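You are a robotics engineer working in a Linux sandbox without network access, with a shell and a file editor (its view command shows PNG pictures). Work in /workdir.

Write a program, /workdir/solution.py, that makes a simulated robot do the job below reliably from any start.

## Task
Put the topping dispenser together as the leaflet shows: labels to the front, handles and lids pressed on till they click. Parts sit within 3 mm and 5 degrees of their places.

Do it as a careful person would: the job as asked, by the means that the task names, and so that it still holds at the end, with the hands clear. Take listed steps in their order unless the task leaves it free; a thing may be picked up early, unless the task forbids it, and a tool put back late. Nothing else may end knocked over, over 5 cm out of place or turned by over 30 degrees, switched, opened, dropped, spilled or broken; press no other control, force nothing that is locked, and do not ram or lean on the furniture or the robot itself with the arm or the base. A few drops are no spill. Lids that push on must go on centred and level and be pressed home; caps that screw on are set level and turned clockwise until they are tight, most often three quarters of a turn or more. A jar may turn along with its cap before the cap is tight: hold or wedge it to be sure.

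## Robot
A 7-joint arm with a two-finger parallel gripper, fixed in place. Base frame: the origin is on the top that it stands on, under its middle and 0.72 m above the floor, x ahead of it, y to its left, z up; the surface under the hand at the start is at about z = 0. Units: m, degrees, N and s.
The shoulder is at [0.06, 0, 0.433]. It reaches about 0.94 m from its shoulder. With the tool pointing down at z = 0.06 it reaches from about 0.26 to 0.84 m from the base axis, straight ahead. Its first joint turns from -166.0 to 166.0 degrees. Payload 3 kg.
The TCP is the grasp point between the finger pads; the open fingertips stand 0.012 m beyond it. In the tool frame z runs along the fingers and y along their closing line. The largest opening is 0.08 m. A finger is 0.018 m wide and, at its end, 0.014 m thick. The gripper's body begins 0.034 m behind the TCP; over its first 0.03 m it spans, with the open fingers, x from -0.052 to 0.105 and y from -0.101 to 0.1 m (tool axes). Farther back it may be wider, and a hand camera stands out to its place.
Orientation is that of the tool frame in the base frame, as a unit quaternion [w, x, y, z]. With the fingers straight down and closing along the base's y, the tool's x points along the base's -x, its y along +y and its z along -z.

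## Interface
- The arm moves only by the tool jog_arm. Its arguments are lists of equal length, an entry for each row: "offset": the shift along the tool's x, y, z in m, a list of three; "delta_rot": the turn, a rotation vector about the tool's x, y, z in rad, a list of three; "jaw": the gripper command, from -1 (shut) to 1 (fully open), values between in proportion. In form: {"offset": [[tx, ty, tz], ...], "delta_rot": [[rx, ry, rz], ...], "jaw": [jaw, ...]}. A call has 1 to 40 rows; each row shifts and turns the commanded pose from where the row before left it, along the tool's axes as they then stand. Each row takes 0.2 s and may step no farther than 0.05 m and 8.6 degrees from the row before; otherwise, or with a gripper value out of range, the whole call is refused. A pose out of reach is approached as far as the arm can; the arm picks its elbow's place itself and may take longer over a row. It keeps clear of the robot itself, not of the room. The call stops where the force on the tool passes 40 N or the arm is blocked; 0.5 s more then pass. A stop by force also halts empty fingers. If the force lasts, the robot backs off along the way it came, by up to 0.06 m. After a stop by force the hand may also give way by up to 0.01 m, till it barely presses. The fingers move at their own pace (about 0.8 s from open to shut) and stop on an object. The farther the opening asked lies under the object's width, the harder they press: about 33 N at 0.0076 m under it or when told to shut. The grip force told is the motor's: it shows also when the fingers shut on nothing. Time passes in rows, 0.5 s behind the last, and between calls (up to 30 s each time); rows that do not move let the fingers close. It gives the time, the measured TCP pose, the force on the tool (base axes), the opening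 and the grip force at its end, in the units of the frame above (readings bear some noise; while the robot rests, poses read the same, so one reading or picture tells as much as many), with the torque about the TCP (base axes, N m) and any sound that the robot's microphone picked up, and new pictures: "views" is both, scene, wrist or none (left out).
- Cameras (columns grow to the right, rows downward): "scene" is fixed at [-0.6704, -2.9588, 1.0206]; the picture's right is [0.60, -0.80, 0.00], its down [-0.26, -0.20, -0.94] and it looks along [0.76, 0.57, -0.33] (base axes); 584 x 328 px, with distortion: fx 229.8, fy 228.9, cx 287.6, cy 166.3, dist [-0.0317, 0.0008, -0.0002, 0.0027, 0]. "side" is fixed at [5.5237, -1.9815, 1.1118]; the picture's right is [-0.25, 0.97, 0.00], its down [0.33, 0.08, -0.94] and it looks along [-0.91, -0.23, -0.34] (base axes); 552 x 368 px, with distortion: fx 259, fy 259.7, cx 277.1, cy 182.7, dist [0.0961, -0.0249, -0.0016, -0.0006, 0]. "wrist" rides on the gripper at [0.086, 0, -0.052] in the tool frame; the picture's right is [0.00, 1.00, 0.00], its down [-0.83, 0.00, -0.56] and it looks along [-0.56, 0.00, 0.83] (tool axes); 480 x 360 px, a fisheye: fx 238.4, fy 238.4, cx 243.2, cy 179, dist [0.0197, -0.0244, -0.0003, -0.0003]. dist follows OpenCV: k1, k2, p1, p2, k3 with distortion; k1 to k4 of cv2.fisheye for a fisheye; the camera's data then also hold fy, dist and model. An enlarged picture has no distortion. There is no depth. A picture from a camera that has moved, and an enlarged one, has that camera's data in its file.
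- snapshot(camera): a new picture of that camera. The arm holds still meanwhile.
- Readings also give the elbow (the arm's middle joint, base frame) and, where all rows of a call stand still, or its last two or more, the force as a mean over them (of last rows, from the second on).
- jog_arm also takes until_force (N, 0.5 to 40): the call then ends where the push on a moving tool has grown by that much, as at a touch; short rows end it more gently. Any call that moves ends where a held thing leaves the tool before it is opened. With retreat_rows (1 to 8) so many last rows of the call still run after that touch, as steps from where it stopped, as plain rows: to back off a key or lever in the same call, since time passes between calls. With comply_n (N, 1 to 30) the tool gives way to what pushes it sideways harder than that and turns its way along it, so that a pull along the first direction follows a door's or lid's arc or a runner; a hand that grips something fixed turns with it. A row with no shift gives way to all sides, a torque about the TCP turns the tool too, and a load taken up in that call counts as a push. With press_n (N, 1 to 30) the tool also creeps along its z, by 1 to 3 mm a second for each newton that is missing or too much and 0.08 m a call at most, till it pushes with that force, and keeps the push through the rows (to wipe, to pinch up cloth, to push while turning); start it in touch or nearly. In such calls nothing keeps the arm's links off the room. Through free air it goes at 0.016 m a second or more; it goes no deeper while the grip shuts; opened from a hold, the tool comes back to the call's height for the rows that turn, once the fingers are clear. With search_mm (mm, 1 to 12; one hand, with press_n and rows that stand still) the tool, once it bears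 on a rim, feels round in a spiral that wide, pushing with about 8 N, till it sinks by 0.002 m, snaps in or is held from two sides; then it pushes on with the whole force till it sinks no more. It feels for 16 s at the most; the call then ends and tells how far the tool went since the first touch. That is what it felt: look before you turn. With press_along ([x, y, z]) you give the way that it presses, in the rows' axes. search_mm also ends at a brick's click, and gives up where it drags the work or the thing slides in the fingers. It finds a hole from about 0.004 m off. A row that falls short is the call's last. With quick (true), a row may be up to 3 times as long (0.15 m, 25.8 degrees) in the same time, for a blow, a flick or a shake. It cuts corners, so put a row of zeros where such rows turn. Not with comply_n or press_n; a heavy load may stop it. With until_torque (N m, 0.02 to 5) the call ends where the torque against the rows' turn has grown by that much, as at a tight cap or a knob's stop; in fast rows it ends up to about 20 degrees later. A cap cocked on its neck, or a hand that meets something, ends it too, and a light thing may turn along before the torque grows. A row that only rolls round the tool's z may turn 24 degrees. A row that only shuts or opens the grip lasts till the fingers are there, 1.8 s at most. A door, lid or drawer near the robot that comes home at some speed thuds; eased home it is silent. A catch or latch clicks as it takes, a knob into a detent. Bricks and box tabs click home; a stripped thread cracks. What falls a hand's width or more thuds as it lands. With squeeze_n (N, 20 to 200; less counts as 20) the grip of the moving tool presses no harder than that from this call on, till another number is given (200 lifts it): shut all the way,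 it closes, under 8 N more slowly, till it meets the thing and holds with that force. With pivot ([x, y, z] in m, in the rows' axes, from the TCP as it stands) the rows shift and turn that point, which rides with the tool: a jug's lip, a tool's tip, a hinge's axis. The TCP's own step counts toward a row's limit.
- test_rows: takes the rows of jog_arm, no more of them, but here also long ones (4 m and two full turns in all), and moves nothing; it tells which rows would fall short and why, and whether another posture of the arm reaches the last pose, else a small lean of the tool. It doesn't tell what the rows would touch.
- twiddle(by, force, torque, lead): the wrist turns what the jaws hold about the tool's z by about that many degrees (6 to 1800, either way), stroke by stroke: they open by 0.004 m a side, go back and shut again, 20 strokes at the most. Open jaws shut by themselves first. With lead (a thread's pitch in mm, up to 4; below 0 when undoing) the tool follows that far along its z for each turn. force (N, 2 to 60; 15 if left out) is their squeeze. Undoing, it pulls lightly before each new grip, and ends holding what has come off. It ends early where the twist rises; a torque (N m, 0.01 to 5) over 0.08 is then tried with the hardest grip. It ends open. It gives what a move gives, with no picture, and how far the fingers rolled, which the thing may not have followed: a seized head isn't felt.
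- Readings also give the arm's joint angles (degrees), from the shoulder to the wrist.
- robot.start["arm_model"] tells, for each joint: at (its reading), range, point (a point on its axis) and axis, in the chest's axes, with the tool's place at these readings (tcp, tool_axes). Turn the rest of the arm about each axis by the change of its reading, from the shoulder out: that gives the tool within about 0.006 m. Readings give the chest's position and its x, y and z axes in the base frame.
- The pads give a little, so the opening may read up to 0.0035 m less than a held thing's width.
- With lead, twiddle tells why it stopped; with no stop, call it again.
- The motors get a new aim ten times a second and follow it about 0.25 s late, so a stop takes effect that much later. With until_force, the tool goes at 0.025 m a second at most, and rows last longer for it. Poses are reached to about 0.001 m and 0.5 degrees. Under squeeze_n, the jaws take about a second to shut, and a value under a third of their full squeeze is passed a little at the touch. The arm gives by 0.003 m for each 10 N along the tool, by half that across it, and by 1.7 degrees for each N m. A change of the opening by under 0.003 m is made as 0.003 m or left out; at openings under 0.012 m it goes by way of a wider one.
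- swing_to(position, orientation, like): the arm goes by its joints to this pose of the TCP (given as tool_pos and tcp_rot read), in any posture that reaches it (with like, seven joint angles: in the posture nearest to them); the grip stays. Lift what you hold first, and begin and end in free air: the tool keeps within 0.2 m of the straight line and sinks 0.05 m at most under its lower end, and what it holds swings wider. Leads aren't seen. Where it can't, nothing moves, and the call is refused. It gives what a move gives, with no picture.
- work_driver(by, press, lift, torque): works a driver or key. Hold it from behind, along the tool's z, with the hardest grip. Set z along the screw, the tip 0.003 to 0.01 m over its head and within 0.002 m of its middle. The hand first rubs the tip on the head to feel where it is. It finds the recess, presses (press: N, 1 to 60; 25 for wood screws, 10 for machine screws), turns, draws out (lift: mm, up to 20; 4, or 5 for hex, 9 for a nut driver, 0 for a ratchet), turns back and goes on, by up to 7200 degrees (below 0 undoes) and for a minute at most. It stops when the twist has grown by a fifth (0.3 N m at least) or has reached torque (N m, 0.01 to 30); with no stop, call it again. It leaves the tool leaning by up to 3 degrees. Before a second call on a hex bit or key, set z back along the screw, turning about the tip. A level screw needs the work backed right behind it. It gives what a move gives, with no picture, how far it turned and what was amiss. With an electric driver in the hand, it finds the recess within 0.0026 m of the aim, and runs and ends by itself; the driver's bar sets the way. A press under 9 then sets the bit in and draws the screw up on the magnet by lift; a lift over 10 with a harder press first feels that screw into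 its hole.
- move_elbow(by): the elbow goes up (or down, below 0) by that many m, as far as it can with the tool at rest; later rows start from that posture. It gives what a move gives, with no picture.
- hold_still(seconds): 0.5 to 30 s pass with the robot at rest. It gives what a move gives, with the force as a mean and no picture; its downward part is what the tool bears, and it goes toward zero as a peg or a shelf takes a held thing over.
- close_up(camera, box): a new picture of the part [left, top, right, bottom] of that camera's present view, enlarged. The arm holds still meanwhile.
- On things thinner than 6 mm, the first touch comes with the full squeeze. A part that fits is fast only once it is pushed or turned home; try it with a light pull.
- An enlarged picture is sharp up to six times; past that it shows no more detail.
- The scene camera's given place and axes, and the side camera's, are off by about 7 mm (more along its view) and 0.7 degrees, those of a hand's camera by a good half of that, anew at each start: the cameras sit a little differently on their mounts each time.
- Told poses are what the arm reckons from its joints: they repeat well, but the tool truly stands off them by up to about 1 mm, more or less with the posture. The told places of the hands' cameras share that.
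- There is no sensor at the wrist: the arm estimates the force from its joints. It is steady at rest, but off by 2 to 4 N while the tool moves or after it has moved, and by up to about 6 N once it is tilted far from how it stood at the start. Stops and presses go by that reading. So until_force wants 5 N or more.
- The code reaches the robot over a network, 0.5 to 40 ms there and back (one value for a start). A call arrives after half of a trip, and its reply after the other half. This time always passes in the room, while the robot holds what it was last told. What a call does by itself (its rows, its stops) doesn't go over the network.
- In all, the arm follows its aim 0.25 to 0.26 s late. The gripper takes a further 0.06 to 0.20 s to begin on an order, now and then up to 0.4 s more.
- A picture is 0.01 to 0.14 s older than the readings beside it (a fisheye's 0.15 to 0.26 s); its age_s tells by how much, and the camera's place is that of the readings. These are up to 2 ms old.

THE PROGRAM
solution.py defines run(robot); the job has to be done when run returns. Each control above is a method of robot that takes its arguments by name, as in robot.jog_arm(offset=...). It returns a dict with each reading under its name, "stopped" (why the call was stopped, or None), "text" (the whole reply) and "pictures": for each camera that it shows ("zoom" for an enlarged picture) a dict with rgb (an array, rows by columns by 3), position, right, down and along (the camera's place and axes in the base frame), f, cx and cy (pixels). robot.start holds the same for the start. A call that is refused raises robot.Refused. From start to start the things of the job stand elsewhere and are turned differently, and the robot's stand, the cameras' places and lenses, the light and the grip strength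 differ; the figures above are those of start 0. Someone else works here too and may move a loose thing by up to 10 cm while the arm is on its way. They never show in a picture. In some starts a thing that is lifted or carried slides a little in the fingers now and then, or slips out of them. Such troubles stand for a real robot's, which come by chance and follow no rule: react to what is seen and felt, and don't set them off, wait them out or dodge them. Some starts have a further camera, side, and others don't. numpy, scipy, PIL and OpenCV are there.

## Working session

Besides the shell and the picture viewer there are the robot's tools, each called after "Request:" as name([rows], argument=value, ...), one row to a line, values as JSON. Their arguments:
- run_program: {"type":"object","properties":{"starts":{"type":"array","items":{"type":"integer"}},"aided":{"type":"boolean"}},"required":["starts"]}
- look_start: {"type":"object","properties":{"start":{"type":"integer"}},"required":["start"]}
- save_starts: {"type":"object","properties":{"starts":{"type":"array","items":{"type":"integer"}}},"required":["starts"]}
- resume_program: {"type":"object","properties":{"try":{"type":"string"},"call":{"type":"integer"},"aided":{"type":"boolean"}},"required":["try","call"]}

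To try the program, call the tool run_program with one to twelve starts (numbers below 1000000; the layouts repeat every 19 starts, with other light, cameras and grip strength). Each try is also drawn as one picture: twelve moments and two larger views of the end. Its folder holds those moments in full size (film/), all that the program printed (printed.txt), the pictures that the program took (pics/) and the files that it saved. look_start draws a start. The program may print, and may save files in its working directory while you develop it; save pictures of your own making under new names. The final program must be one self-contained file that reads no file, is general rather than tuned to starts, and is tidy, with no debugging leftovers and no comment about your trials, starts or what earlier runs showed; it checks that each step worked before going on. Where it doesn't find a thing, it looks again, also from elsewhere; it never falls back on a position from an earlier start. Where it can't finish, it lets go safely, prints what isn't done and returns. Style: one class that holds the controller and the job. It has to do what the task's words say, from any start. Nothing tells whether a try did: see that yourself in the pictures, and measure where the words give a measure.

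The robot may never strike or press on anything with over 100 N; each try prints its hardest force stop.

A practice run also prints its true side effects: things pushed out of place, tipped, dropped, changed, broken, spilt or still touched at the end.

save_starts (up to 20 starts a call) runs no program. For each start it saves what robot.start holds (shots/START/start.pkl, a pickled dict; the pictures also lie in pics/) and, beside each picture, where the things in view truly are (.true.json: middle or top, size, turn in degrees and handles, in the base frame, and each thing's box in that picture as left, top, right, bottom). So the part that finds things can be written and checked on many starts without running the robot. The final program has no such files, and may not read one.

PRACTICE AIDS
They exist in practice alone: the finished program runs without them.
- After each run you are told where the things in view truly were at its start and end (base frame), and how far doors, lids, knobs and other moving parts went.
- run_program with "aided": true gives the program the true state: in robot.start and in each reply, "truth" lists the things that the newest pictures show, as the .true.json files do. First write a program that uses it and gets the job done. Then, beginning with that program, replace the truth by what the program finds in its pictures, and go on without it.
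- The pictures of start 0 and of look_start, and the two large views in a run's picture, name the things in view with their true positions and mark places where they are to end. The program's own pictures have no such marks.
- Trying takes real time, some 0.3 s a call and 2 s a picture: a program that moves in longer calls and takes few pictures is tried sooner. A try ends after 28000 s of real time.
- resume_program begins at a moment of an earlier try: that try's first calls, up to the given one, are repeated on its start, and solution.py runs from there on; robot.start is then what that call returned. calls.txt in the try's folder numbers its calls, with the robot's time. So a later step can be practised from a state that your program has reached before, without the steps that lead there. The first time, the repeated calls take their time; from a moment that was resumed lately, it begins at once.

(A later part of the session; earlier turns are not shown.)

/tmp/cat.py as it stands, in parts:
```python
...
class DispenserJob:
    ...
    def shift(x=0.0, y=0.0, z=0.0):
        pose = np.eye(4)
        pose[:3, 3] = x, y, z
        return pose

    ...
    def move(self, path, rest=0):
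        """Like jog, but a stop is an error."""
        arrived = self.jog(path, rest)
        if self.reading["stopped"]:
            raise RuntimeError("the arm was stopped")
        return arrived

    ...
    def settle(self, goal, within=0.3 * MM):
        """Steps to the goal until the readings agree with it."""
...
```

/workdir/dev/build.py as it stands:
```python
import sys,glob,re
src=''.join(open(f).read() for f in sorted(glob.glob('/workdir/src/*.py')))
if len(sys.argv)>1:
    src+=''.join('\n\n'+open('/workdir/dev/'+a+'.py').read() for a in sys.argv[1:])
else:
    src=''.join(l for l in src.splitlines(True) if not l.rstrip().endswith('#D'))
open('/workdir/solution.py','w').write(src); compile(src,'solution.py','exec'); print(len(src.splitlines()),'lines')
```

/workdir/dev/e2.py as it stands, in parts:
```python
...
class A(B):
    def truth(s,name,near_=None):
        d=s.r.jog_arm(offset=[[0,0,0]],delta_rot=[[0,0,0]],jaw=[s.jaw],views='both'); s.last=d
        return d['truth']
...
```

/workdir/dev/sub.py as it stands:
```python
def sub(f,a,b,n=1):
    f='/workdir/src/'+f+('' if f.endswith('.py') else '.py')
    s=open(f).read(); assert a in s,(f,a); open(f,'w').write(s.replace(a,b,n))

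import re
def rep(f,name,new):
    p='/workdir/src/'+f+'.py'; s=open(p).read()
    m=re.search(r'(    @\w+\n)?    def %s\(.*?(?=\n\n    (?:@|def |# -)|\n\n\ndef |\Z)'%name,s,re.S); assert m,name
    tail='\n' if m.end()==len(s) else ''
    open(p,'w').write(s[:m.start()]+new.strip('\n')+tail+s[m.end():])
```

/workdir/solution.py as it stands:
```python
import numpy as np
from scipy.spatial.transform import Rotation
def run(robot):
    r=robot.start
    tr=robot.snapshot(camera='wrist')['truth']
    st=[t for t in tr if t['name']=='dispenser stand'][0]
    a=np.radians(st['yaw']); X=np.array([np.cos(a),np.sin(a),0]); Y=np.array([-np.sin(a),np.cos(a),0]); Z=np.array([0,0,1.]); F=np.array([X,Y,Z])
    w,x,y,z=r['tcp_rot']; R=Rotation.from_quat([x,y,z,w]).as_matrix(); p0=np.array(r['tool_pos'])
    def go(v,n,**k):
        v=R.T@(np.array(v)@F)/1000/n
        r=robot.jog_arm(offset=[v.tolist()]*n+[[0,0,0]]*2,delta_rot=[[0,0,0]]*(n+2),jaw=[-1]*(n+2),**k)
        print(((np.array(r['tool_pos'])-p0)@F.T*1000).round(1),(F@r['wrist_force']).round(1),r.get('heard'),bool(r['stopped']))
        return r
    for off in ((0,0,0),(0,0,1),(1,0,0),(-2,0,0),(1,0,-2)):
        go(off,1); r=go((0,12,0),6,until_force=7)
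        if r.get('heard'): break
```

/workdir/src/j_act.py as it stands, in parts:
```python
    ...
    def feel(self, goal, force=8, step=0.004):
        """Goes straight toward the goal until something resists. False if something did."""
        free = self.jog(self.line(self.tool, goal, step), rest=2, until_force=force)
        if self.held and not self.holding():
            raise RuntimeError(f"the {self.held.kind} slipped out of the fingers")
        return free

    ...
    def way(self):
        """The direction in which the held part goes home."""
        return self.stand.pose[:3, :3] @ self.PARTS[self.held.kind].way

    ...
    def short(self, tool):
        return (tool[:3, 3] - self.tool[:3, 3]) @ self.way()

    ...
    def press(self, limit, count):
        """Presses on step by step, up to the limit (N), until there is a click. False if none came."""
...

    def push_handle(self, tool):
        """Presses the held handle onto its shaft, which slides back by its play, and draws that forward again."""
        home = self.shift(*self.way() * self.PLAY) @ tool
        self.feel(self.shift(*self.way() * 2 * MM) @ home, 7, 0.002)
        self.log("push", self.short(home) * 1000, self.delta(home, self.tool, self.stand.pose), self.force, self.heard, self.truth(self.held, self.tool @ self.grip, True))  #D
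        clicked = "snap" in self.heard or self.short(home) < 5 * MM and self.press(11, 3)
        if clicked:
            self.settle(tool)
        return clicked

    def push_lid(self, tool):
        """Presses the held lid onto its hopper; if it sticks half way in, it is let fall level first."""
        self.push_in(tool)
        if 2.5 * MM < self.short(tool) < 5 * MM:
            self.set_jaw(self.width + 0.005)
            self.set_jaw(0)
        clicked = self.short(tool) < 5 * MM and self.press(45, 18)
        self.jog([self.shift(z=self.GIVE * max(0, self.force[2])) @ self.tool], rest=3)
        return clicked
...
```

Request:
resume_program(try="040_start77", call=265, aided=true)

```text
start 77: the program ran to its end; ended at 477 s after 5 calls; force stops 0; side effects: topper knob0 is still touched; picture: runs/042_start77/film.png
truly, at the start (base frame, m): dispenser stand middle [0.273, -0.189, 0.053], turned 138.0 degrees; chute middle [0.376, -0.079, 0.042], turned -3.0 degrees; paddle wheel middle [0.305, -0.395, 0.018], turned 88.0 degrees; green hopper middle [0.519, -0.067, 0.048], turned 102.0 degrees; chute middle [0.444, -0.023, 0.042], turned 133.0 degrees; paddle wheel middle [0.564, -0.146, 0.018], turned 134.0 degrees; orange hopper middle [0.084, -0.263, 0.048], turned -92.0 degrees; dispenser handle middle [0.467, -0.161, 0.01], turned 125.0 degrees; dispenser handle middle [0.468, -0.251, 0.01], turned 44.0 degrees; hopper lid middle [0.647, 0.069, 0.013], turned 37.0 degrees; leaflet middle [0.36, 0.241, 0.133], turned 59.0 degrees; apple juice pack middle [0.665, 0.247, 0.016], turned 129.0 degrees
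truly, at the end (base frame, m): dispenser stand middle [0.273, -0.189, 0.053], turned 138.0 degrees; chute middle [0.233, -0.158, 0.119], turned -42.0 degrees; paddle wheel middle [0.237, -0.155, 0.13], turned 138.0 degrees; green hopper middle [0.469, 0.008, 0.048], turned 30.0 degrees; chute middle [0.308, -0.224, 0.119], turned 137.0 degrees; paddle wheel middle [0.312, -0.219, 0.13], turned 137.0 degrees; orange hopper middle [0.084, -0.263, 0.048], turned -92.0 degrees; dispenser handle middle [0.261, -0.128, 0.13], turned -45.0 degrees; hopper lid middle [0.212, -0.337, 0.013], turned 60.0 degrees; dispenser handle middle [0.468, -0.251, 0.01], turned 44.0 degrees; leaflet middle [0.36, 0.241, 0.133], turned 59.0 degrees
truly, parts that move: breakfast box left inner wall turns from 90 (shut) to 0 (open) degrees: 0 at the start, 0 to 0 on the way, 0 at the end; breakfast box left wall top turns from 90 (shut) to 0 (open) degrees: 0 at the start, 0 to 0 on the way, 0 at the end; breakfast box left outer wall turns from 90 (shut) to 0 (open) degrees: -0 at the start, -0 to -0 on the way, -0 at the end; breakfast box left front ear turns from 90 (shut) to 0 (open) degrees: -0 at the start, -0 to -0 on the way, -0 at the end; breakfast box left back ear turns from 90 (shut) to 0 (open) degrees: 0 at the start, 0 to 0 on the way, 0 at the end
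[ 0.1 -0.1  0. ] [ 1.2  0.  -0.3] None False
[-0.   3.9  0. ] [ 1.8 -0.9  0.4] None True
[-0.   3.9  0. ] [ 1.8 -0.8  0.2] None False
[ 0.3 10.4  1.3] [ 3.2 -2.2  0.4] snap True
```

Request:
resume_program(try="040_start76", call=391, aided=true)

```text
start 76: the program ran to its end; ended at 687 s after 3 calls; force stops 0; side effects: topper knob0 is still touched; picture: runs/043_start76/film.png
truly, at the start (base frame, m): dispenser stand middle [0.334, -0.171, 0.053], turned 163.0 degrees; chute middle [0.182, -0.323, 0.042], turned -76.0 degrees; paddle wheel middle [0.359, -0.392, 0.018], turned 141.0 degrees; green hopper middle [0.567, -0.022, 0.048], turned -47.0 degrees; chute middle [0.449, 0.022, 0.042], turned -31.0 degrees; paddle wheel middle [0.632, -0.099, 0.018], turned 178.0 degrees; orange hopper middle [0.123, -0.181, 0.048], turned -33.0 degrees; dispenser handle middle [0.503, -0.26, 0.01], turned 46.0 degrees; hopper lid middle [0.221, -0.448, 0.013], turned 50.0 degrees; dispenser handle middle [0.538, -0.209, 0.01], turned -93.0 degrees; hopper lid middle [0.677, 0.063, 0.013], turned 9.0 degrees
truly, at the end (base frame, m): dispenser stand middle [0.334, -0.171, 0.053], turned 163.0 degrees; chute middle [0.285, -0.159, 0.119], turned -17.0 degrees; paddle wheel middle [0.287, -0.152, 0.13], turned 163.0 degrees; green hopper middle [0.567, -0.022, 0.048], turned -47.0 degrees; chute middle [0.38, -0.189, 0.119], turned -17.0 degrees; paddle wheel middle [0.381, -0.184, 0.131], turned 163.0 degrees; orange hopper middle [0.123, -0.181, 0.048], turned -33.0 degrees; dispenser handle middle [0.392, -0.149, 0.13], turned -16.0 degrees; hopper lid middle [0.221, -0.448, 0.013], turned 50.0 degrees; dispenser handle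 middle [0.297, -0.117, 0.13], turned -17.0 degrees; leaflet middle [0.377, 0.24, 0.133], turned 45.0 degrees
truly, parts that move: breakfast box left inner wall turns from 90 (shut) to 0 (open) degrees: 0 at the start, 0 to 0 on the way, 0 at the end; breakfast box left wall top turns from 90 (shut) to 0 (open) degrees: 0 at the start, 0 to 0 on the way, 0 at the end; breakfast box left outer wall turns from 90 (shut) to 0 (open) degrees: -0 at the start, -0 to -0 on the way, -0 at the end; breakfast box left back ear turns from 90 (shut) to 0 (open) degrees: 0 at the start, 0 to 0 on the way, 0 at the end
[ 0.   0.  -0.1] [0.6 0.7 2.3] None False
[0.2 9.7 0. ] [-0.1 -1.   2.9] snap True
```

```bash
cd /workdir/dev; export OMP_NUM_THREADS=1; python3 - <<'E'
from sub import *
rep('j_act','push_handle','''    def push_handle(self, tool):
        """Presses the held handle onto its shaft, which slides back by its play, and draws that forward again.

        If it sticks, it is pressed anew a little higher, since the shaft can give way upward only.
        """
        home, lift = self.shift(*self.way() * self.PLAY) @ tool, self.shift(z=0.4 * MM)
        for _ in range(4):
            self.feel(self.shift(*self.way() * 2 * MM) @ home, 7, 0.002)
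            self.log("push", self.short(home) * 1000, self.delta(home, self.tool, self.stand.pose), self.force, self.heard, self.truth(self.held, self.tool @ self.grip, True))  #D
            if "snap" in self.heard or self.short(home) < 5 * MM or -self.force @ self.way() > 5:
                break
            home = lift @ home
            self.move([lift @ self.tool])
        clicked = "snap" in self.heard or self.short(home) < 5 * MM and self.press(11, 3)
        if clicked:
            self.settle(tool)
        return clicked
''')
E
grep -n "def push_handle" -B2 -A21 ../src/j_act.py | tail -8; python3 build.py; cd ..; awk 'length>120' solution.py | wc -l; python3 - <<'E'
import re,ast
s=open('/workdir/solution.py').read()
for n in re.findall(r'def (\w+)\(',s):
    if len(re.findall(r'\b'+n+r'\b',s))<2: print('unused',n)
for n in set(re.findall(r'self\.(\w+) *=',s))|set(re.findall(r'^    ([A-Z_]+) =',s,re.M)):
    if len(re.findall(r'\b'+n+r'\b',s))<2: print('unused attr',n)
print([l for l in s.splitlines() if re.search(r'self\.(log|show|truth|delta)\(|open\(|print\(',l)])
E
python3 -m pyflakes solution.py 2>&1 | head; cat src/e_fit.py src/f_find.py | grep -n "#" | grep -v "#D" | head
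```

```text
147-        if clicked:
148-            self.settle(tool)
149-        return clicked
150-
151-    def push_lid(self, tool):
152-        """Presses the held lid onto its hopper; if it sticks half way in, it is let fall level first."""
153-        self.push_in(tool)
154-        if 2.5 * MM < self.short(tool) < 5 * MM:
2216 lines
0
unused __init__
['                print("While withdrawing:", error)', '            print("Stopped:", error)', '        print("Not fitted: " + ", ".join(undone) if undone else "The dispenser is put together.")']
python3.13: No module named pyflakes
2:    # ------------------------------------------------------------ model fitting
137:    # ---------------------------------------------------------------- finding
```

Request:
run_program(starts=[1003,1004,1005,1006,1007,1008,1009,1010,1011,1012,1013,1014])

```text
start 1003: the program ran to its end; ended at 972 s after 569 calls; force stops 1, the hardest at 50 N; side effects: none; picture: runs/044_start1003/film.png
truly, at the start (base frame, m): dispenser stand middle [0.335, 0.208, 0.053], turned 140.0 degrees; chute middle [0.376, 0.037, 0.042], turned -153.0 degrees; paddle wheel middle [0.508, 0.001, 0.018], turned -164.0 degrees; green hopper middle [0.416, 0.434, 0.048], turned 110.0 degrees; chute middle [0.429, 0.545, 0.042], turned -30.0 degrees; paddle wheel middle [0.509, 0.351, 0.018], turned -158.0 degrees; orange hopper middle [0.529, 0.117, 0.048], turned -106.0 degrees; dispenser handle middle [0.52, 0.19, 0.01], turned 136.0 degrees; hopper lid middle [0.435, -0.11, 0.013], turned 127.0 degrees; dispenser handle middle [0.494, 0.254, 0.01], turned 88.0 degrees; hopper lid middle [0.535, 0.614, 0.013], turned -13.0 degrees
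truly, at the end (base frame, m): dispenser stand middle [0.335, 0.208, 0.053], turned 140.0 degrees; chute middle [0.372, 0.173, 0.119], turned 140.0 degrees; paddle wheel middle [0.377, 0.18, 0.13], turned 139.0 degrees; green hopper middle [0.372, 0.173, 0.199], turned 140.0 degrees; chute middle [0.295, 0.239, 0.119], turned -40.0 degrees; orange hopper middle [0.295, 0.238, 0.199], turned 140.0 degrees; dispenser handle middle [0.4, 0.207, 0.13], turned -41.0 degrees; hopper lid middle [0.295, 0.238, 0.252], turned 140.0 degrees; dispenser handle middle [0.324, 0.273, 0.13], turned -40.0 degrees; hopper lid middle [0.372, 0.173, 0.252], turned 50.0 degrees
truly, parts that move: breakfast box front wall turns from 90 (shut) to 0 (open) degrees: 0 at the start, 0 to 0 on the way, 0 at the end; breakfast box left inner wall turns from 90 (shut) to 0 (open) degrees: 0 at the start, 0 to 0 on the way, 0 at the end; breakfast box left wall top turns from 90 (shut) to 0 (open) degrees: 0 at the start, 0 to 0 on the way, 0 at the end; breakfast box left outer wall turns from 90 (shut) to 0 (open) degrees: -0 at the start, -0 to -0 on the way, -0 at the end; breakfast box left back ear turns from 90 (shut) to 0 (open) degrees: 0 at the start, 0 to 0 on the way, 0 at the end; breakfast box left front ear turns from 90 (shut) to 0 (open) degrees: -0 at the start, -0 to -0 on the way, -0 at the end
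The dispenser is put together.

start 1004: the program ran to its end; ended at 896 s after 480 calls; force stops 0; side effects: none; picture: runs/044_start1004/film.png
truly, at the start (base frame, m): dispenser stand middle [0.276, 0.251, 0.053], turned 178.0 degrees; chute middle [0.273, 0.03, 0.042], turned -175.0 degrees; paddle wheel middle [0.464, 0.018, 0.018], turned -159.0 degrees; green hopper middle [0.317, 0.382, 0.048], turned -49.0 degrees; chute middle [0.448, 0.629, 0.042], turned -49.0 degrees; paddle wheel middle [0.444, 0.405, 0.018], turned 179.0 degrees; orange hopper middle [0.341, 0.12, 0.048], turned -143.0 degrees; dispenser handle middle [0.499, 0.155, 0.01], turned 98.0 degrees; hopper lid middle [0.388, -0.082, 0.013], turned 165.0 degrees; dispenser handle middle [0.474, 0.263, 0.01], turned 42.0 degrees; hopper lid middle [0.487, 0.517, 0.013], turned 92.0 degrees
truly, at the end (base frame, m): dispenser stand middle [0.276, 0.251, 0.053], turned 178.0 degrees; chute middle [0.326, 0.246, 0.119], turned -2.0 degrees; paddle wheel middle [0.227, 0.257, 0.13], turned 178.0 degrees; green hopper middle [0.317, 0.382, 0.048], turned -49.0 degrees; chute middle [0.226, 0.249, 0.119], turned 178.0 degrees; paddle wheel middle [0.326, 0.254, 0.13], turned 178.0 degrees; orange hopper middle [0.199, 0.129, 0.028], turned -23.0 degrees; dispenser handle middle [0.228, 0.293, 0.13], turned -2.0 degrees; hopper lid middle [0.388, -0.082, 0.013], turned 165.0 degrees; dispenser handle middle [0.328, 0.29, 0.13], turned -2.0 degrees; hopper lid middle [0.487, 0.517, 0.013], turned 92.0 degrees; leaflet middle [0.031, 0.468, 0.133], turned 84.0 degrees
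truly, parts that move: breakfast box left inner wall turns from 90 (shut) to 0 (open) degrees: 0 at the start, 0 to 0 on the way, 0 at the end; breakfast box left front ear turns from 90 (shut) to 0 (open) degrees: -0 at the start, -0 to -0 on the way, -0 at the end; breakfast box left outer wall turns from 90 (shut) to 0 (open) degrees: -0 at the start, -0 to -0 on the way, -0 at the end; breakfast box front wall turns from 90 (shut) to 0 (open) degrees: 0 at the start, 0 to 0 on the way, 0 at the end; breakfast box left lid wing turns from 90 (shut) to 0 (open) degrees: 0 at the start, 0 to 0 on the way, 0 at the end
Stopped: there is no way to take a hopper and fit it
Not fitted: left hopper, right hopper, left lid, right lid

start 1005: the program ran to its end; ended at 804 s after 479 calls; force stops 0; side effects: none; picture: runs/044_start1005/film.png
truly, at the start (base frame, m): dispenser stand middle [0.312, 0.263, 0.053], turned 83.0 degrees; chute middle [0.35, 0.079, 0.042], turned 120.0 degrees; paddle wheel middle [0.452, 0.05, 0.018], turned 167.0 degrees; green hopper middle [0.373, 0.462, 0.048], turned -159.0 degrees; chute middle [0.486, 0.665, 0.042], turned -109.0 degrees; paddle wheel middle [0.448, 0.442, 0.018], turned -176.0 degrees; orange hopper middle [0.301, -0.024, 0.048], turned 88.0 degrees; dispenser handle middle [0.457, 0.189, 0.01], turned 83.0 degrees; hopper lid middle [0.529, -0.05, 0.013], turned -141.0 degrees; dispenser handle middle [0.509, 0.382, 0.01], turned 133.0 degrees; hopper lid middle [0.456, 0.564, 0.013], turned 102.0 degrees; leaflet middle [0.074, 0.525, 0.133], turned 93.0 degrees
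truly, at the end (base frame, m): dispenser stand middle [0.312, 0.263, 0.053], turned 83.0 degrees; chute middle [0.303, 0.214, 0.119], turned -97.0 degrees; paddle wheel middle [0.309, 0.213, 0.13], turned 83.0 degrees; green hopper middle [0.302, 0.214, 0.199], turned 83.0 degrees; chute middle [0.316, 0.313, 0.119], turned -97.0 degrees; orange hopper middle [0.316, 0.314, 0.199], turned 83.0 degrees; dispenser handle middle [0.344, 0.208, 0.13], turned -97.0 degrees; hopper lid middle [0.302, 0.214, 0.252], turned -97.0 degrees; dispenser handle middle [0.357, 0.309, 0.13], turned -97.0 degrees; hopper lid middle [0.316, 0.314, 0.252], turned 173.0 degrees
truly, parts that move: breakfast box lid turns from 90 (shut) to 0 (open) degrees: -0 at the start, -0 to -0 on the way, -0 at the end; breakfast box left inner wall turns from 90 (shut) to 0 (open) degrees: 0 at the start, 0 to 0 on the way, 0 at the end; breakfast box left wall top turns from 90 (shut) to 0 (open) degrees: 0 at the start, 0 to 0 on the way, 0 at the end; breakfast box left outer wall turns from 90 (shut) to 0 (open) degrees: -0 at the start, -0 to -0 on the way, -0 at the end; breakfast box left back ear turns from 90 (shut) to 0 (open) degrees: 0 at the start, 0 to 0 on the way, 0 at the end
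The dispenser is put together.

start 1006: the program ran to its end; ended at 1083 s after 626 calls; force stops 0; side effects: none; picture: runs/044_start1006/film.png
truly, at the start (base frame, m): dispenser stand middle [0.28, 0.225, 0.053], turned -33.0 degrees; chute middle [0.352, -0.049, 0.042], turned -95.0 degrees; paddle wheel middle [0.43, 0.018, 0.018], turned 171.0 degrees; green hopper middle [0.388, 0.638, 0.048], turned -77.0 degrees; chute middle [0.279, 0.403, 0.042], turned 132.0 degrees; paddle wheel middle [0.376, 0.438, 0.018], turned 163.0 degrees; orange hopper middle [0.292, 0.035, 0.048], turned 68.0 degrees; dispenser handle middle [0.462, 0.112, 0.01], turned 18.0 degrees; hopper lid middle [0.457, -0.071, 0.013], turned -80.0 degrees; dispenser handle middle [0.483, 0.376, 0.01], turned -88.0 degrees; hopper lid middle [0.404, 0.555, 0.013], turned 92.0 degrees
truly, at the end (base frame, m): dispenser stand middle [0.28, 0.225, 0.053], turned -33.0 degrees; chute middle [0.324, 0.2, 0.119], turned -33.0 degrees; paddle wheel middle [0.321, 0.195, 0.13], turned -34.0 degrees; green hopper middle [0.24, 0.255, 0.199], turned -33.0 degrees; chute middle [0.24, 0.255, 0.119], turned -33.0 degrees; orange hopper middle [0.324, 0.2, 0.199], turned -33.0 degrees; dispenser handle middle [0.301, 0.165, 0.13], turned -34.0 degrees; hopper lid middle [0.324, 0.2, 0.252], turned -33.0 degrees; dispenser handle middle [0.218, 0.219, 0.13], turned -32.0 degrees; hopper lid middle [0.24, 0.255, 0.252], turned -33.0 degrees
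truly, parts that move: breakfast box left inner wall turns from 90 (shut) to 0 (open) degrees: 0 at the start, 0 to 0 on the way, 0 at the end; breakfast box left back ear turns from 90 (shut) to 0 (open) degrees: 0 at the start, 0 to 0 on the way, 0 at the end; breakfast box left lid wing turns from 90 (shut) to 0 (open) degrees: 0 at the start, 0 to 0 on the way, 0 at the end; breakfast box left front ear turns from 90 (shut) to 0 (open) degrees: -0 at the start, -0 to -0 on the way, -0 at the end; breakfast box left outer wall turns from 90 (shut) to 0 (open) degrees: -0 at the start, -0 to -0 on the way, -0 at the end
The dispenser is put together.

start 1007: the program ran to its end; ended at 899 s after 535 calls; force stops 0; side effects: none; picture: runs/044_start1007/film.png
truly, at the start (base frame, m): dispenser stand middle [0.334, -0.171, 0.053], turned 163.0 degrees; chute middle [0.182, -0.323, 0.042], turned -76.0 degrees; paddle wheel middle [0.359, -0.392, 0.018], turned 141.0 degrees; green hopper middle [0.567, -0.022, 0.048], turned -47.0 degrees; chute middle [0.449, 0.022, 0.042], turned -31.0 degrees; paddle wheel middle [0.632, -0.099, 0.018], turned 178.0 degrees; orange hopper middle [0.123, -0.181, 0.048], turned -33.0 degrees; dispenser handle middle [0.503, -0.26, 0.01], turned 46.0 degrees; hopper lid middle [0.221, -0.448, 0.013], turned 50.0 degrees; dispenser handle middle [0.538, -0.209, 0.01], turned -93.0 degrees; hopper lid middle [0.677, 0.063, 0.013], turned 9.0 degrees
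truly, at the end (base frame, m): dispenser stand middle [0.334, -0.171, 0.053], turned 163.0 degrees; chute middle [0.284, -0.159, 0.119], turned -17.0 degrees; green hopper middle [0.381, -0.189, 0.199], turned 163.0 degrees; chute middle [0.381, -0.189, 0.119], turned -17.0 degrees; paddle wheel middle [0.383, -0.182, 0.13], turned 163.0 degrees; orange hopper middle [0.285, -0.159, 0.199], turned 163.0 degrees; dispenser handle middle [0.394, -0.148, 0.13], turned -17.0 degrees; hopper lid middle [0.285, -0.159, 0.252], turned 73.0 degrees; dispenser handle middle [0.297, -0.118, 0.13], turned -17.0 degrees; hopper lid middle [0.381, -0.189, 0.252], turned -107.0 degrees
truly, parts that move: breakfast box left inner wall turns from 90 (shut) to 0 (open) degrees: 0 at the start, 0 to 0 on the way, 0 at the end; breakfast box left wall top turns from 90 (shut) to 0 (open) degrees: 0 at the start, 0 to 0 on the way, 0 at the end; breakfast box left outer wall turns from 90 (shut) to 0 (open) degrees: -0 at the start, -0 to -0 on the way, -0 at the end; breakfast box left front ear turns from 90 (shut) to 0 (open) degrees: -0 at the start, -0 to -0 on the way, -0 at the end; breakfast box left back ear turns from 90 (shut) to 0 (open) degrees: 0 at the start, 0 to 0 on the way, 0 at the end; breakfast box left lid wing turns from 90 (shut) to 0 (open) degrees: 0 at the start, 0 to 0 on the way, 0 at the end
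The dispenser is put together.

start 1008: the program ran to its end; ended at 778 s after 478 calls; force stops 0; side effects: none; picture: runs/044_start1008/film.png
truly, at the start (base frame, m): dispenser stand middle [0.273, -0.189, 0.053], turned 138.0 degrees; chute middle [0.376, -0.079, 0.042], turned -3.0 degrees; paddle wheel middle [0.305, -0.395, 0.018], turned 88.0 degrees; green hopper middle [0.519, -0.067, 0.048], turned 102.0 degrees; chute middle [0.444, -0.023, 0.042], turned 133.0 degrees; paddle wheel middle [0.564, -0.146, 0.018], turned 134.0 degrees; orange hopper middle [0.084, -0.263, 0.048], turned -92.0 degrees; dispenser handle middle [0.467, -0.161, 0.01], turned 125.0 degrees; hopper lid middle [0.212, -0.337, 0.013], turned 60.0 degrees; dispenser handle middle [0.468, -0.251, 0.01], turned 44.0 degrees; hopper lid middle [0.647, 0.069, 0.013], turned 37.0 degrees
truly, at the end (base frame, m): dispenser stand middle [0.273, -0.189, 0.053], turned 138.0 degrees; chute middle [0.234, -0.158, 0.119], turned -42.0 degrees; green hopper middle [0.308, -0.225, 0.199], turned 138.0 degrees; chute middle [0.308, -0.225, 0.119], turned 138.0 degrees; paddle wheel middle [0.313, -0.22, 0.13], turned 138.0 degrees; orange hopper middle [0.234, -0.158, 0.199], turned 138.0 degrees; dispenser handle middle [0.263, -0.125, 0.13], turned 139.0 degrees; hopper lid middle [0.308, -0.225, 0.252], turned 48.0 degrees; dispenser handle middle [0.337, -0.193, 0.13], turned -42.0 degrees; hopper lid middle [0.234, -0.158, 0.252], turned -42.0 degrees
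truly, parts that move: breakfast box left inner wall turns from 90 (shut) to 0 (open) degrees: 0 at the start, 0 to 0 on the way, 0 at the end; breakfast box left wall top turns from 90 (shut) to 0 (open) degrees: 0 at the start, 0 to 0 on the way, 0 at the end; breakfast box left outer wall turns from 90 (shut) to 0 (open) degrees: -0 at the start, -0 to -0 on the way, -0 at the end; breakfast box left front ear turns from 90 (shut) to 0 (open) degrees: -0 at the start, -0 to -0 on the way, -0 at the end; breakfast box left back ear turns from 90 (shut) to 0 (open) degrees: 0 at the start, 0 to 0 on the way, 0 at the end
The dispenser is put together.

start 1009: the program ran to its end; ended at 836 s after 505 calls; force stops 0; side effects: none; picture: runs/044_start1009/film.png
truly, at the start (base frame, m): dispenser stand middle [0.335, 0.246, 0.053], turned -64.0 degrees; chute middle [0.411, 0.069, 0.042], turned 57.0 degrees; paddle wheel middle [0.531, 0.049, 0.018], turned -180.0 degrees; green hopper middle [0.425, 0.497, 0.048], turned 90.0 degrees; chute middle [0.238, 0.442, 0.042], turned -54.0 degrees; paddle wheel middle [0.528, 0.404, 0.018], turned 170.0 degrees; orange hopper middle [0.275, 0.044, 0.048], turned -25.0 degrees; dispenser handle middle [0.504, 0.15, 0.01], turned 123.0 degrees; hopper lid middle [0.435, -0.029, 0.013], turned 148.0 degrees; dispenser handle middle [0.5, 0.237, 0.01], turned 36.0 degrees; hopper lid middle [0.504, 0.584, 0.013], turned 150.0 degrees
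truly, at the end (base frame, m): dispenser stand middle [0.335, 0.246, 0.053], turned -64.0 degrees; chute middle [0.36, 0.203, 0.119], turned -64.0 degrees; green hopper middle [0.315, 0.293, 0.199], turned -64.0 degrees; chute middle [0.315, 0.292, 0.119], turned -64.0 degrees; paddle wheel middle [0.308, 0.289, 0.13], turned -63.0 degrees; orange hopper middle [0.36, 0.203, 0.199], turned -63.0 degrees; dispenser handle middle [0.321, 0.183, 0.13], turned -64.0 degrees; hopper lid middle [0.315, 0.293, 0.252], turned -154.0 degrees; dispenser handle middle [0.276, 0.273, 0.13], turned 117.0 degrees; hopper lid middle [0.36, 0.203, 0.252], turned -63.0 degrees
truly, parts that move: breakfast box left inner wall turns from 90 (shut) to 0 (open) degrees: 0 at the start, 0 to 0 on the way, 0 at the end; breakfast box left front ear turns from 90 (shut) to 0 (open) degrees: -0 at the start, -0 to -0 on the way, -0 at the end; breakfast box left outer wall turns from 90 (shut) to 0 (open) degrees: -0 at the start, -0 to -0 on the way, -0 at the end; breakfast box left wall top turns from 90 (shut) to 0 (open) degrees: 0 at the start, 0 to 0 on the way, 0 at the end
The dispenser is put together.

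start 1010: the program ran to its end; ended at 798 s after 486 calls; force stops 0; side effects: none; picture: runs/044_start1010/film.png
truly, at the start (base frame, m): dispenser stand middle [0.376, 0.235, 0.053], turned 115.0 degrees; chute middle [0.4, 0.057, 0.042], turned 77.0 degrees; paddle wheel middle [0.532, 0.151, 0.018], turned 157.0 degrees; green hopper middle [0.303, 0.438, 0.048], turned -179.0 degrees; chute middle [0.426, 0.556, 0.042], turned -94.0 degrees; paddle wheel middle [0.414, 0.425, 0.018], turned -152.0 degrees; orange hopper middle [0.377, -0.032, 0.048], turned -163.0 degrees; dispenser handle middle [0.52, 0.254, 0.01], turned -21.0 degrees; hopper lid middle [0.529, -0.044, 0.013], turned 167.0 degrees; dispenser handle middle [0.515, 0.339, 0.01], turned -126.0 degrees; hopper lid middle [0.492, 0.664, 0.013], turned -31.0 degrees
truly, at the end (base frame, m): dispenser stand middle [0.376, 0.235, 0.053], turned 115.0 degrees; chute middle [0.352, 0.279, 0.119], turned 115.0 degrees; green hopper middle [0.394, 0.189, 0.199], turned 115.0 degrees; chute middle [0.394, 0.189, 0.119], turned -65.0 degrees; paddle wheel middle [0.359, 0.282, 0.13], turned 115.0 degrees; orange hopper middle [0.352, 0.279, 0.199], turned 115.0 degrees; dispenser handle middle [0.392, 0.298, 0.13], turned 115.0 degrees; hopper lid middle [0.394, 0.189, 0.252], turned -65.0 degrees; dispenser handle middle [0.434, 0.207, 0.13], turned 115.0 degrees; hopper lid middle [0.352, 0.279, 0.252], turned -65.0 degrees
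truly, parts that move: breakfast box left inner wall turns from 90 (shut) to 0 (open) degrees: 0 at the start, 0 to 0 on the way, 0 at the end; breakfast box left front ear turns from 90 (shut) to 0 (open) degrees: -0 at the start, -0 to -0 on the way, -0 at the end; breakfast box left back ear turns from 90 (shut) to 0 (open) degrees: 0 at the start, 0 to 0 on the way, 0 at the end; breakfast box left wall top turns from 90 (shut) to 0 (open) degrees: 0 at the start, 0 to 0 on the way, 0 at the end; breakfast box left outer wall turns from 90 (shut) to 0 (open) degrees: -0 at the start, -0 to -0 on the way, -0 at the end; breakfast box left lid wing turns from 90 (shut) to 0 (open) degrees: 0 at the start, 0 to 0 on the way, 0 at the end
The dispenser is put together.

start 1011: the program ran to its end; ended at 862 s after 515 calls; force stops 0; side effects: none; picture: runs/044_start1011/film.png
truly, at the start (base frame, m): dispenser stand middle [0.373, 0.285, 0.053], turned -99.0 degrees; chute middle [0.409, -0.041, 0.042], turned 93.0 degrees; paddle wheel middle [0.536, 0.029, 0.018], turned 144.0 degrees; green hopper middle [0.396, 0.496, 0.048], turned -40.0 degrees; chute middle [0.537, 0.195, 0.042], turned -174.0 degrees; paddle wheel middle [0.532, 0.429, 0.018], turned -174.0 degrees; orange hopper middle [0.436, 0.05, 0.048], turned 118.0 degrees; hopper lid middle [0.466, -0.118, 0.013], turned -10.0 degrees; hopper lid middle [0.487, 0.542, 0.013], turned 101.0 degrees; leaflet middle [0.094, 0.463, 0.133], turned 98.0 degrees; apple juice pack middle [0.295, 0.695, 0.016], turned 174.0 degrees
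truly, at the end (base frame, m): dispenser stand middle [0.373, 0.285, 0.053], turned -99.0 degrees; chute middle [0.384, 0.334, 0.119], turned 80.0 degrees; paddle wheel middle [0.361, 0.236, 0.13], turned -98.0 degrees; green hopper middle [0.384, 0.334, 0.199], turned -100.0 degrees; chute middle [0.368, 0.235, 0.119], turned 81.0 degrees; orange hopper middle [0.368, 0.235, 0.199], turned -99.0 degrees; dispenser handle middle [0.342, 0.341, 0.13], turned 80.0 degrees; hopper lid middle [0.368, 0.235, 0.252], turned 81.0 degrees; dispenser handle middle [0.325, 0.241, 0.13], turned -98.0 degrees; hopper lid middle [0.384, 0.334, 0.252], turned -10.0 degrees; leaflet middle [0.094, 0.463, 0.133], turned 98.0 degrees
The dispenser is put together.

start 1012: the program ran to its end; ended at 905 s after 528 calls; force stops 0; side effects: none; picture: runs/044_start1012/film.png
truly, at the start (base frame, m): dispenser stand middle [0.237, 0.355, 0.053], turned 105.0 degrees; chute middle [0.293, -0.023, 0.042], turned 29.0 degrees; paddle wheel middle [0.415, 0.097, 0.018], turned 176.0 degrees; green hopper middle [0.282, 0.566, 0.048], turned -11.0 degrees; chute middle [0.397, 0.644, 0.042], turned -77.0 degrees; paddle wheel middle [0.403, 0.404, 0.018], turned -160.0 degrees; orange hopper middle [0.329, 0.164, 0.048], turned -35.0 degrees; dispenser handle middle [0.439, 0.251, 0.01], turned -84.0 degrees; hopper lid middle [0.402, -0.047, 0.013], turned 133.0 degrees; dispenser handle middle [0.387, 0.29, 0.01], turned 104.0 degrees; hopper lid middle [0.409, 0.543, 0.013], turned 95.0 degrees
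truly, at the end (base frame, m): dispenser stand middle [0.237, 0.355, 0.053], turned 105.0 degrees; chute middle [0.221, 0.403, 0.119], turned 105.0 degrees; paddle wheel middle [0.227, 0.405, 0.13], turned 105.0 degrees; green hopper middle [0.247, 0.306, 0.199], turned 105.0 degrees; chute middle [0.247, 0.306, 0.119], turned -75.0 degrees; orange hopper middle [0.221, 0.403, 0.199], turned 105.0 degrees; dispenser handle middle [0.262, 0.414, 0.13], turned 105.0 degrees; hopper lid middle [0.247, 0.306, 0.252], turned -75.0 degrees; dispenser handle middle [0.288, 0.317, 0.13], turned -75.0 degrees; hopper lid middle [0.221, 0.403, 0.252], turned -75.0 degrees
truly, parts that move: breakfast box left inner wall turns from 90 (shut) to 0 (open) degrees: 0 at the start, 0 to 0 on the way, 0 at the end; breakfast box left outer wall turns from 90 (shut) to 0 (open) degrees: -0 at the start, -0 to -0 on the way, -0 at the end; breakfast box left back ear turns from 90 (shut) to 0 (open) degrees: 0 at the start, 0 to 0 on the way, 0 at the end; breakfast box left front ear turns from 90 (shut) to 0 (open) degrees: -0 at the start, -0 to -0 on the way, -0 at the end
The dispenser is put together.

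start 1013: the program ran to its end; ended at 873 s after 458 calls; force stops 0; side effects: none; picture: runs/044_start1013/film.png
truly, at the start (base frame, m): dispenser stand middle [0.378, -0.001, 0.053], turned -133.0 degrees; chute middle [0.254, -0.282, 0.042], turned -74.0 degrees; paddle wheel middle [0.389, -0.301, 0.018], turned 99.0 degrees; green hopper middle [0.576, 0.063, 0.048], turned 48.0 degrees; chute middle [0.454, -0.114, 0.042], turned -105.0 degrees; paddle wheel middle [0.578, -0.044, 0.018], turned 153.0 degrees; orange hopper middle [0.225, -0.107, 0.048], turned -105.0 degrees; dispenser handle middle [0.475, -0.247, 0.01], turned 27.0 degrees; hopper lid middle [0.33, -0.378, 0.013], turned 31.0 degrees; dispenser handle middle [0.536, -0.184, 0.01], turned -114.0 degrees; hopper lid middle [0.793, 0.062, 0.013], turned 61.0 degrees
truly, at the end (base frame, m): dispenser stand middle [0.378, -0.001, 0.053], turned -133.0 degrees; chute middle [0.346, -0.04, 0.119], turned -132.0 degrees; paddle wheel middle [0.342, -0.036, 0.13], turned -131.0 degrees; green hopper middle [0.576, 0.063, 0.048], turned 48.0 degrees; chute middle [0.414, 0.034, 0.119], turned -132.0 degrees; paddle wheel middle [0.409, 0.039, 0.13], turned -131.0 degrees; orange hopper middle [0.203, -0.05, 0.048], turned -107.0 degrees; dispenser handle middle [0.382, 0.063, 0.13], turned -131.0 degrees; hopper lid middle [0.33, -0.378, 0.013], turned 31.0 degrees; dispenser handle middle [0.315, -0.013, 0.13], turned -131.0 degrees; hopper lid middle [0.793, 0.062, 0.013], turned 61.0 degrees
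truly, parts that move: breakfast box left inner wall turns from 90 (shut) to 0 (open) degrees: 0 at the start, 0 to 0 on the way, 0 at the end; breakfast box left wall top turns from 90 (shut) to 0 (open) degrees: 0 at the start, 0 to 0 on the way, 0 at the end; breakfast box left front ear turns from 90 (shut) to 0 (open) degrees: -0 at the start, -0 to -0 on the way, -0 at the end; breakfast box left outer wall turns from 90 (shut) to 0 (open) degrees: -0 at the start, -0 to -0 on the way, -0 at the end
Stopped: there is no way to take a hopper and fit it
Not fitted: left hopper, right hopper, left lid, right lid

start 1014: the program ran to its end; ended at 846 s after 500 calls; force stops 0; side effects: none; picture: runs/044_start1014/film.png
truly, at the start (base frame, m): dispenser stand middle [0.264, 0.259, 0.053], turned -102.0 degrees; chute middle [0.46, 0.236, 0.042], turned -174.0 degrees; paddle wheel middle [0.455, 0.043, 0.018], turned -162.0 degrees; green hopper middle [0.239, 0.535, 0.048], turned 69.0 degrees; chute middle [0.354, 0.442, 0.042], turned 162.0 degrees; paddle wheel middle [0.495, 0.489, 0.018], turned -161.0 degrees; orange hopper middle [0.34, 0.018, 0.048], turned -152.0 degrees; hopper lid middle [0.472, -0.058, 0.013], turned 70.0 degrees; dispenser handle middle [0.49, 0.326, 0.01], turned 95.0 degrees; hopper lid middle [0.446, 0.591, 0.013], turned 95.0 degrees; leaflet middle [0.041, 0.52, 0.133], turned 85.0 degrees
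truly, at the end (base frame, m): dispenser stand middle [0.264, 0.259, 0.053], turned -102.0 degrees; chute middle [0.258, 0.21, 0.119], turned -102.0 degrees; paddle wheel middle [0.27, 0.309, 0.13], turned -101.0 degrees; green hopper middle [0.278, 0.308, 0.199], turned -101.0 degrees; chute middle [0.278, 0.308, 0.119], turned -101.0 degrees; orange hopper middle [0.258, 0.21, 0.199], turned -101.0 degrees; dispenser handle middle [0.215, 0.219, 0.13], turned 79.0 degrees; hopper lid middle [0.278, 0.308, 0.252], turned 169.0 degrees; dispenser handle middle [0.235, 0.316, 0.13], turned 79.0 degrees; hopper lid middle [0.258, 0.21, 0.252], turned 79.0 degrees; leaflet middle [0.041, 0.52, 0.133], turned 85.0 degrees
The dispenser is put together.
```

```bash
cd /workdir; cp solution.py bak/solution_044.py; cp -r src bak/src_044; python3 dev/build.py dbg
```

```text
2325 lines
```

Request:
run_program(starts=[1003,1004,1013], aided=true)

```text
start 1003: the program ran to its end; ended at 938 s after 545 calls; force stops 0; side effects: none; picture: runs/045_start1003/film.png
truly, at the start (base frame, m): dispenser stand middle [0.335, 0.208, 0.053], turned 140.0 degrees; chute middle [0.376, 0.037, 0.042], turned -153.0 degrees; paddle wheel middle [0.508, 0.001, 0.018], turned -164.0 degrees; green hopper middle [0.416, 0.434, 0.048], turned 110.0 degrees; chute middle [0.429, 0.545, 0.042], turned -30.0 degrees; paddle wheel middle [0.509, 0.351, 0.018], turned -158.0 degrees; orange hopper middle [0.529, 0.117, 0.048], turned -106.0 degrees; dispenser handle middle [0.52, 0.19, 0.01], turned 136.0 degrees; hopper lid middle [0.435, -0.11, 0.013], turned 127.0 degrees; dispenser handle middle [0.494, 0.254, 0.01], turned 88.0 degrees; hopper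 lid middle [0.535, 0.614, 0.013], turned -13.0 degrees
truly, at the end (base frame, m): dispenser stand middle [0.335, 0.208, 0.053], turned 140.0 degrees; chute middle [0.295, 0.239, 0.119], turned -40.0 degrees; paddle wheel middle [0.3, 0.245, 0.13], turned 140.0 degrees; green hopper middle [0.371, 0.173, 0.199], turned 140.0 degrees; chute middle [0.371, 0.173, 0.119], turned 140.0 degrees; orange hopper middle [0.295, 0.239, 0.199], turned 140.0 degrees; dispenser handle middle [0.4, 0.208, 0.13], turned -40.0 degrees; hopper lid middle [0.295, 0.239, 0.252], turned -130.0 degrees; dispenser handle middle [0.323, 0.272, 0.13], turned -40.0 degrees; hopper lid middle [0.371, 0.173, 0.252], turned 50.0 degrees
truly, parts that move: breakfast box front wall turns from 90 (shut) to 0 (open) degrees: 0 at the start, 0 to 0 on the way, 0 at the end; breakfast box left inner wall turns from 90 (shut) to 0 (open) degrees: 0 at the start, 0 to 0 on the way, 0 at the end; breakfast box left wall top turns from 90 (shut) to 0 (open) degrees: 0 at the start, 0 to 0 on the way, 0 at the end; breakfast box left outer wall turns from 90 (shut) to 0 (open) degrees: -0 at the start, -0 to -0 on the way, -0 at the end; breakfast box left front ear turns from 90 (shut) to 0 (open) degrees: -0 at the start, -0 to -0 on the way, -0 at the end
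The dispenser is put together.

start 1004: the program ran to its end; ended at 793 s after 473 calls; force stops 0; side effects: none; picture: runs/045_start1004/film.png
truly, at the start (base frame, m): dispenser stand middle [0.276, 0.251, 0.053], turned 178.0 degrees; chute middle [0.273, 0.03, 0.042], turned -175.0 degrees; paddle wheel middle [0.464, 0.018, 0.018], turned -159.0 degrees; green hopper middle [0.317, 0.382, 0.048], turned -49.0 degrees; chute middle [0.448, 0.629, 0.042], turned -49.0 degrees; paddle wheel middle [0.444, 0.405, 0.018], turned 179.0 degrees; orange hopper middle [0.341, 0.12, 0.048], turned -143.0 degrees; dispenser handle middle [0.499, 0.155, 0.01], turned 98.0 degrees; hopper lid middle [0.388, -0.082, 0.013], turned 165.0 degrees; dispenser handle middle [0.474, 0.263, 0.01], turned 42.0 degrees; hopper lid middle [0.487, 0.517, 0.013], turned 92.0 degrees
truly, at the end (base frame, m): dispenser stand middle [0.276, 0.251, 0.053], turned 178.0 degrees; chute middle [0.326, 0.246, 0.119], turned -2.0 degrees; paddle wheel middle [0.226, 0.257, 0.13], turned 178.0 degrees; green hopper middle [0.327, 0.246, 0.199], turned 178.0 degrees; chute middle [0.226, 0.249, 0.119], turned 178.0 degrees; orange hopper middle [0.226, 0.249, 0.199], turned 178.0 degrees; dispenser handle middle [0.228, 0.293, 0.13], turned 178.0 degrees; hopper lid middle [0.327, 0.246, 0.252], turned -2.0 degrees; dispenser handle middle [0.328, 0.29, 0.13], turned -2.0 degrees; hopper lid middle [0.226, 0.249, 0.252], turned 178.0 degrees
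truly, parts that move: breakfast box left inner wall turns from 90 (shut) to 0 (open) degrees: 0 at the start, 0 to 0 on the way, 0 at the end; breakfast box left front ear turns from 90 (shut) to 0 (open) degrees: -0 at the start, -0 to -0 on the way, -0 at the end; breakfast box left outer wall turns from 90 (shut) to 0 (open) degrees: -0 at the start, -0 to -0 on the way, -0 at the end; breakfast box front wall turns from 90 (shut) to 0 (open) degrees: 0 at the start, 0 to 0 on the way, 0 at the end; breakfast box left lid wing turns from 90 (shut) to 0 (open) degrees: 0 at the start, 0 to 0 on the way, 0 at the end
The dispenser is put together.

start 1013: the program ran to its end; ended at 902 s after 543 calls; force stops 0; side effects: none; picture: runs/045_start1013/film.png
truly, at the start (base frame, m): dispenser stand middle [0.378, -0.001, 0.053], turned -133.0 degrees; chute middle [0.254, -0.282, 0.042], turned -74.0 degrees; paddle wheel middle [0.389, -0.301, 0.018], turned 99.0 degrees; green hopper middle [0.576, 0.063, 0.048], turned 48.0 degrees; chute middle [0.454, -0.114, 0.042], turned -105.0 degrees; paddle wheel middle [0.578, -0.044, 0.018], turned 153.0 degrees; orange hopper middle [0.225, -0.107, 0.048], turned -105.0 degrees; dispenser handle middle [0.475, -0.247, 0.01], turned 27.0 degrees; hopper lid middle [0.33, -0.378, 0.013], turned 31.0 degrees; dispenser handle middle [0.536, -0.184, 0.01], turned -114.0 degrees; hopper lid middle [0.793, 0.062, 0.013], turned 61.0 degrees
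truly, at the end (base frame, m): dispenser stand middle [0.378, -0.001, 0.053], turned -133.0 degrees; chute middle [0.346, -0.04, 0.119], turned 48.0 degrees; green hopper middle [0.414, 0.034, 0.199], turned -133.0 degrees; chute middle [0.415, 0.034, 0.119], turned -133.0 degrees; paddle wheel middle [0.409, 0.039, 0.13], turned -133.0 degrees; orange hopper middle [0.346, -0.04, 0.199], turned -132.0 degrees; dispenser handle middle [0.382, 0.063, 0.13], turned -133.0 degrees; hopper lid middle [0.346, -0.04, 0.252], turned -42.0 degrees; dispenser handle middle [0.316, -0.012, 0.13], turned -132.0 degrees; hopper lid middle [0.414, 0.034, 0.252], turned -133.0 degrees; leaflet middle [0.369, 0.307, 0.133], turned 53.0 degrees
truly, parts that move: breakfast box left inner wall turns from 90 (shut) to 0 (open) degrees: 0 at the start, 0 to 0 on the way, 0 at the end; breakfast box left wall top turns from 90 (shut) to 0 (open) degrees: 0 at the start, 0 to 0 on the way, 0 at the end; breakfast box left front ear turns from 90 (shut) to 0 (open) degrees: -0 at the start, -0 to -0 on the way, -0 at the end; breakfast box left outer wall turns from 90 (shut) to 0 (open) degrees: -0 at the start, -0 to -0 on the way, -0 at the end
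The dispenser is put together.
```

```bash
cd /workdir; ls runs/044_start1013 runs/044_start1013/film; ls runs/044_start1013/pics | wc -l; ls runs/044_start1013/pics | grep png | sed -n '1,200p' | tr '\n' ' ' | cut -c1-2600; echo; awk '$4!="jog_arm"' runs/044_start1013/calls.txt | awk '$2>560' | awk '{printf "%s:%d:%s ",$1,$2,substr($4,1,2)}' | cut -c1-2500; cat runs/044_start1013/pics/$(ls runs/044_start1013/pics | grep json | tail -1) | cut -c1-600
```

```text
runs/044_start1013:
calls.txt
film
film.png
pics
printed.txt
solution.py

runs/044_start1013/film:
00_0s.png
01_34s.png
02_85s.png
03_117s.png
04_147s.png
05_211s.png
06_269s.png
07_374s.png
08_466s.png
09_577s.png
10_795s.png
11_873s.png
176
000_scene.png 000_side.png 000_wrist.png 001_wrist.png 004_wrist.png 008_wrist.png 011_wrist.png 015_wrist.png 018_wrist.png 022_zoom.png 025_zoom.png 029_zoom.png 032_zoom.png 036_zoom.png 040_zoom.png 044_zoom.png 047_zoom.png 051_zoom.png 055_zoom.png 060_zoom.png 064_zoom.png 068_zoom.png 072_zoom.png 075_zoom.png 080_zoom.png 092_zoom.png 102_wrist.png 105_wrist.png 109_wrist.png 112_zoom.png 117_zoom.png 123_zoom.png 132_zoom.png 138_zoom.png 148_zoom.png 153_zoom.png 160_zoom.png 167_zoom.png 173_zoom.png 183_zoom.png 189_zoom.png 194_zoom.png 204_zoom.png 210_zoom.png 220_zoom.png 225_zoom.png 232_zoom.png 237_zoom.png 248_zoom.png 250_zoom.png 258_zoom.png 260_zoom.png 271_zoom.png 277_zoom.png 284_zoom.png 293_zoom.png 306_zoom.png 311_zoom.png 327_zoom.png 331_zoom.png 342_zoom.png 349_zoom.png 363_zoom.png 368_zoom.png 385_zoom.png 390_zoom.png 395_zoom.png 401_zoom.png 412_zoom.png 420_zoom.png 430_zoom.png 432_zoom.png 448_zoom.png 454_wrist.png 457_wrist.png 461_wrist.png 464_zoom.png 467_zoom.png 473_wrist.png 477_wrist.png 480_wrist.png 483_zoom.png 486_zoom.png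 493_wrist.png 496_wrist.png 499_wrist.png 502_zoom.png 505_zoom.png 

308:569:cl 314:584:sw 317:592:sw 318:593:sw 321:596:cl 326:602:cl 339:622:sw 342:624:cl 344:634:sw 345:636:sw 347:637:cl 351:644:cl 357:654:cl 365:671:sw 366:672:sw 368:673:cl 375:684:cl 381:699:sw 385:704:cl 387:707:cl 402:728:cl 406:746:sw 408:747:sn 409:749:sw 411:750:sn 412:755:sw 414:756:sn 415:762:sw 417:763:cl 418:769:sw 420:770:cl 424:791:sw 426:792:sn 427:794:sw 429:795:sn 430:799:sw 432:800:sn 433:808:sw 435:809:cl 436:816:sw 438:817:cl 442:838:sw 444:839:sn 445:841:sw 447:842:sn 448:846:sw 450:847:sn 451:852:sw 453:853:cl 454:859:sw 456:860:cl 457:872:sw 
{"position": [0.2517, -0.3266, 0.3363], "right": [-0.9843, -0.1769, -0.0006], "down": [-0.1273, 0.7064, 0.6962], "along": [-0.1227, 0.6853, -0.7178], "f": 1275.3, "cx": 249.2, "cy": 228.7, "age_s": 0.17}
```

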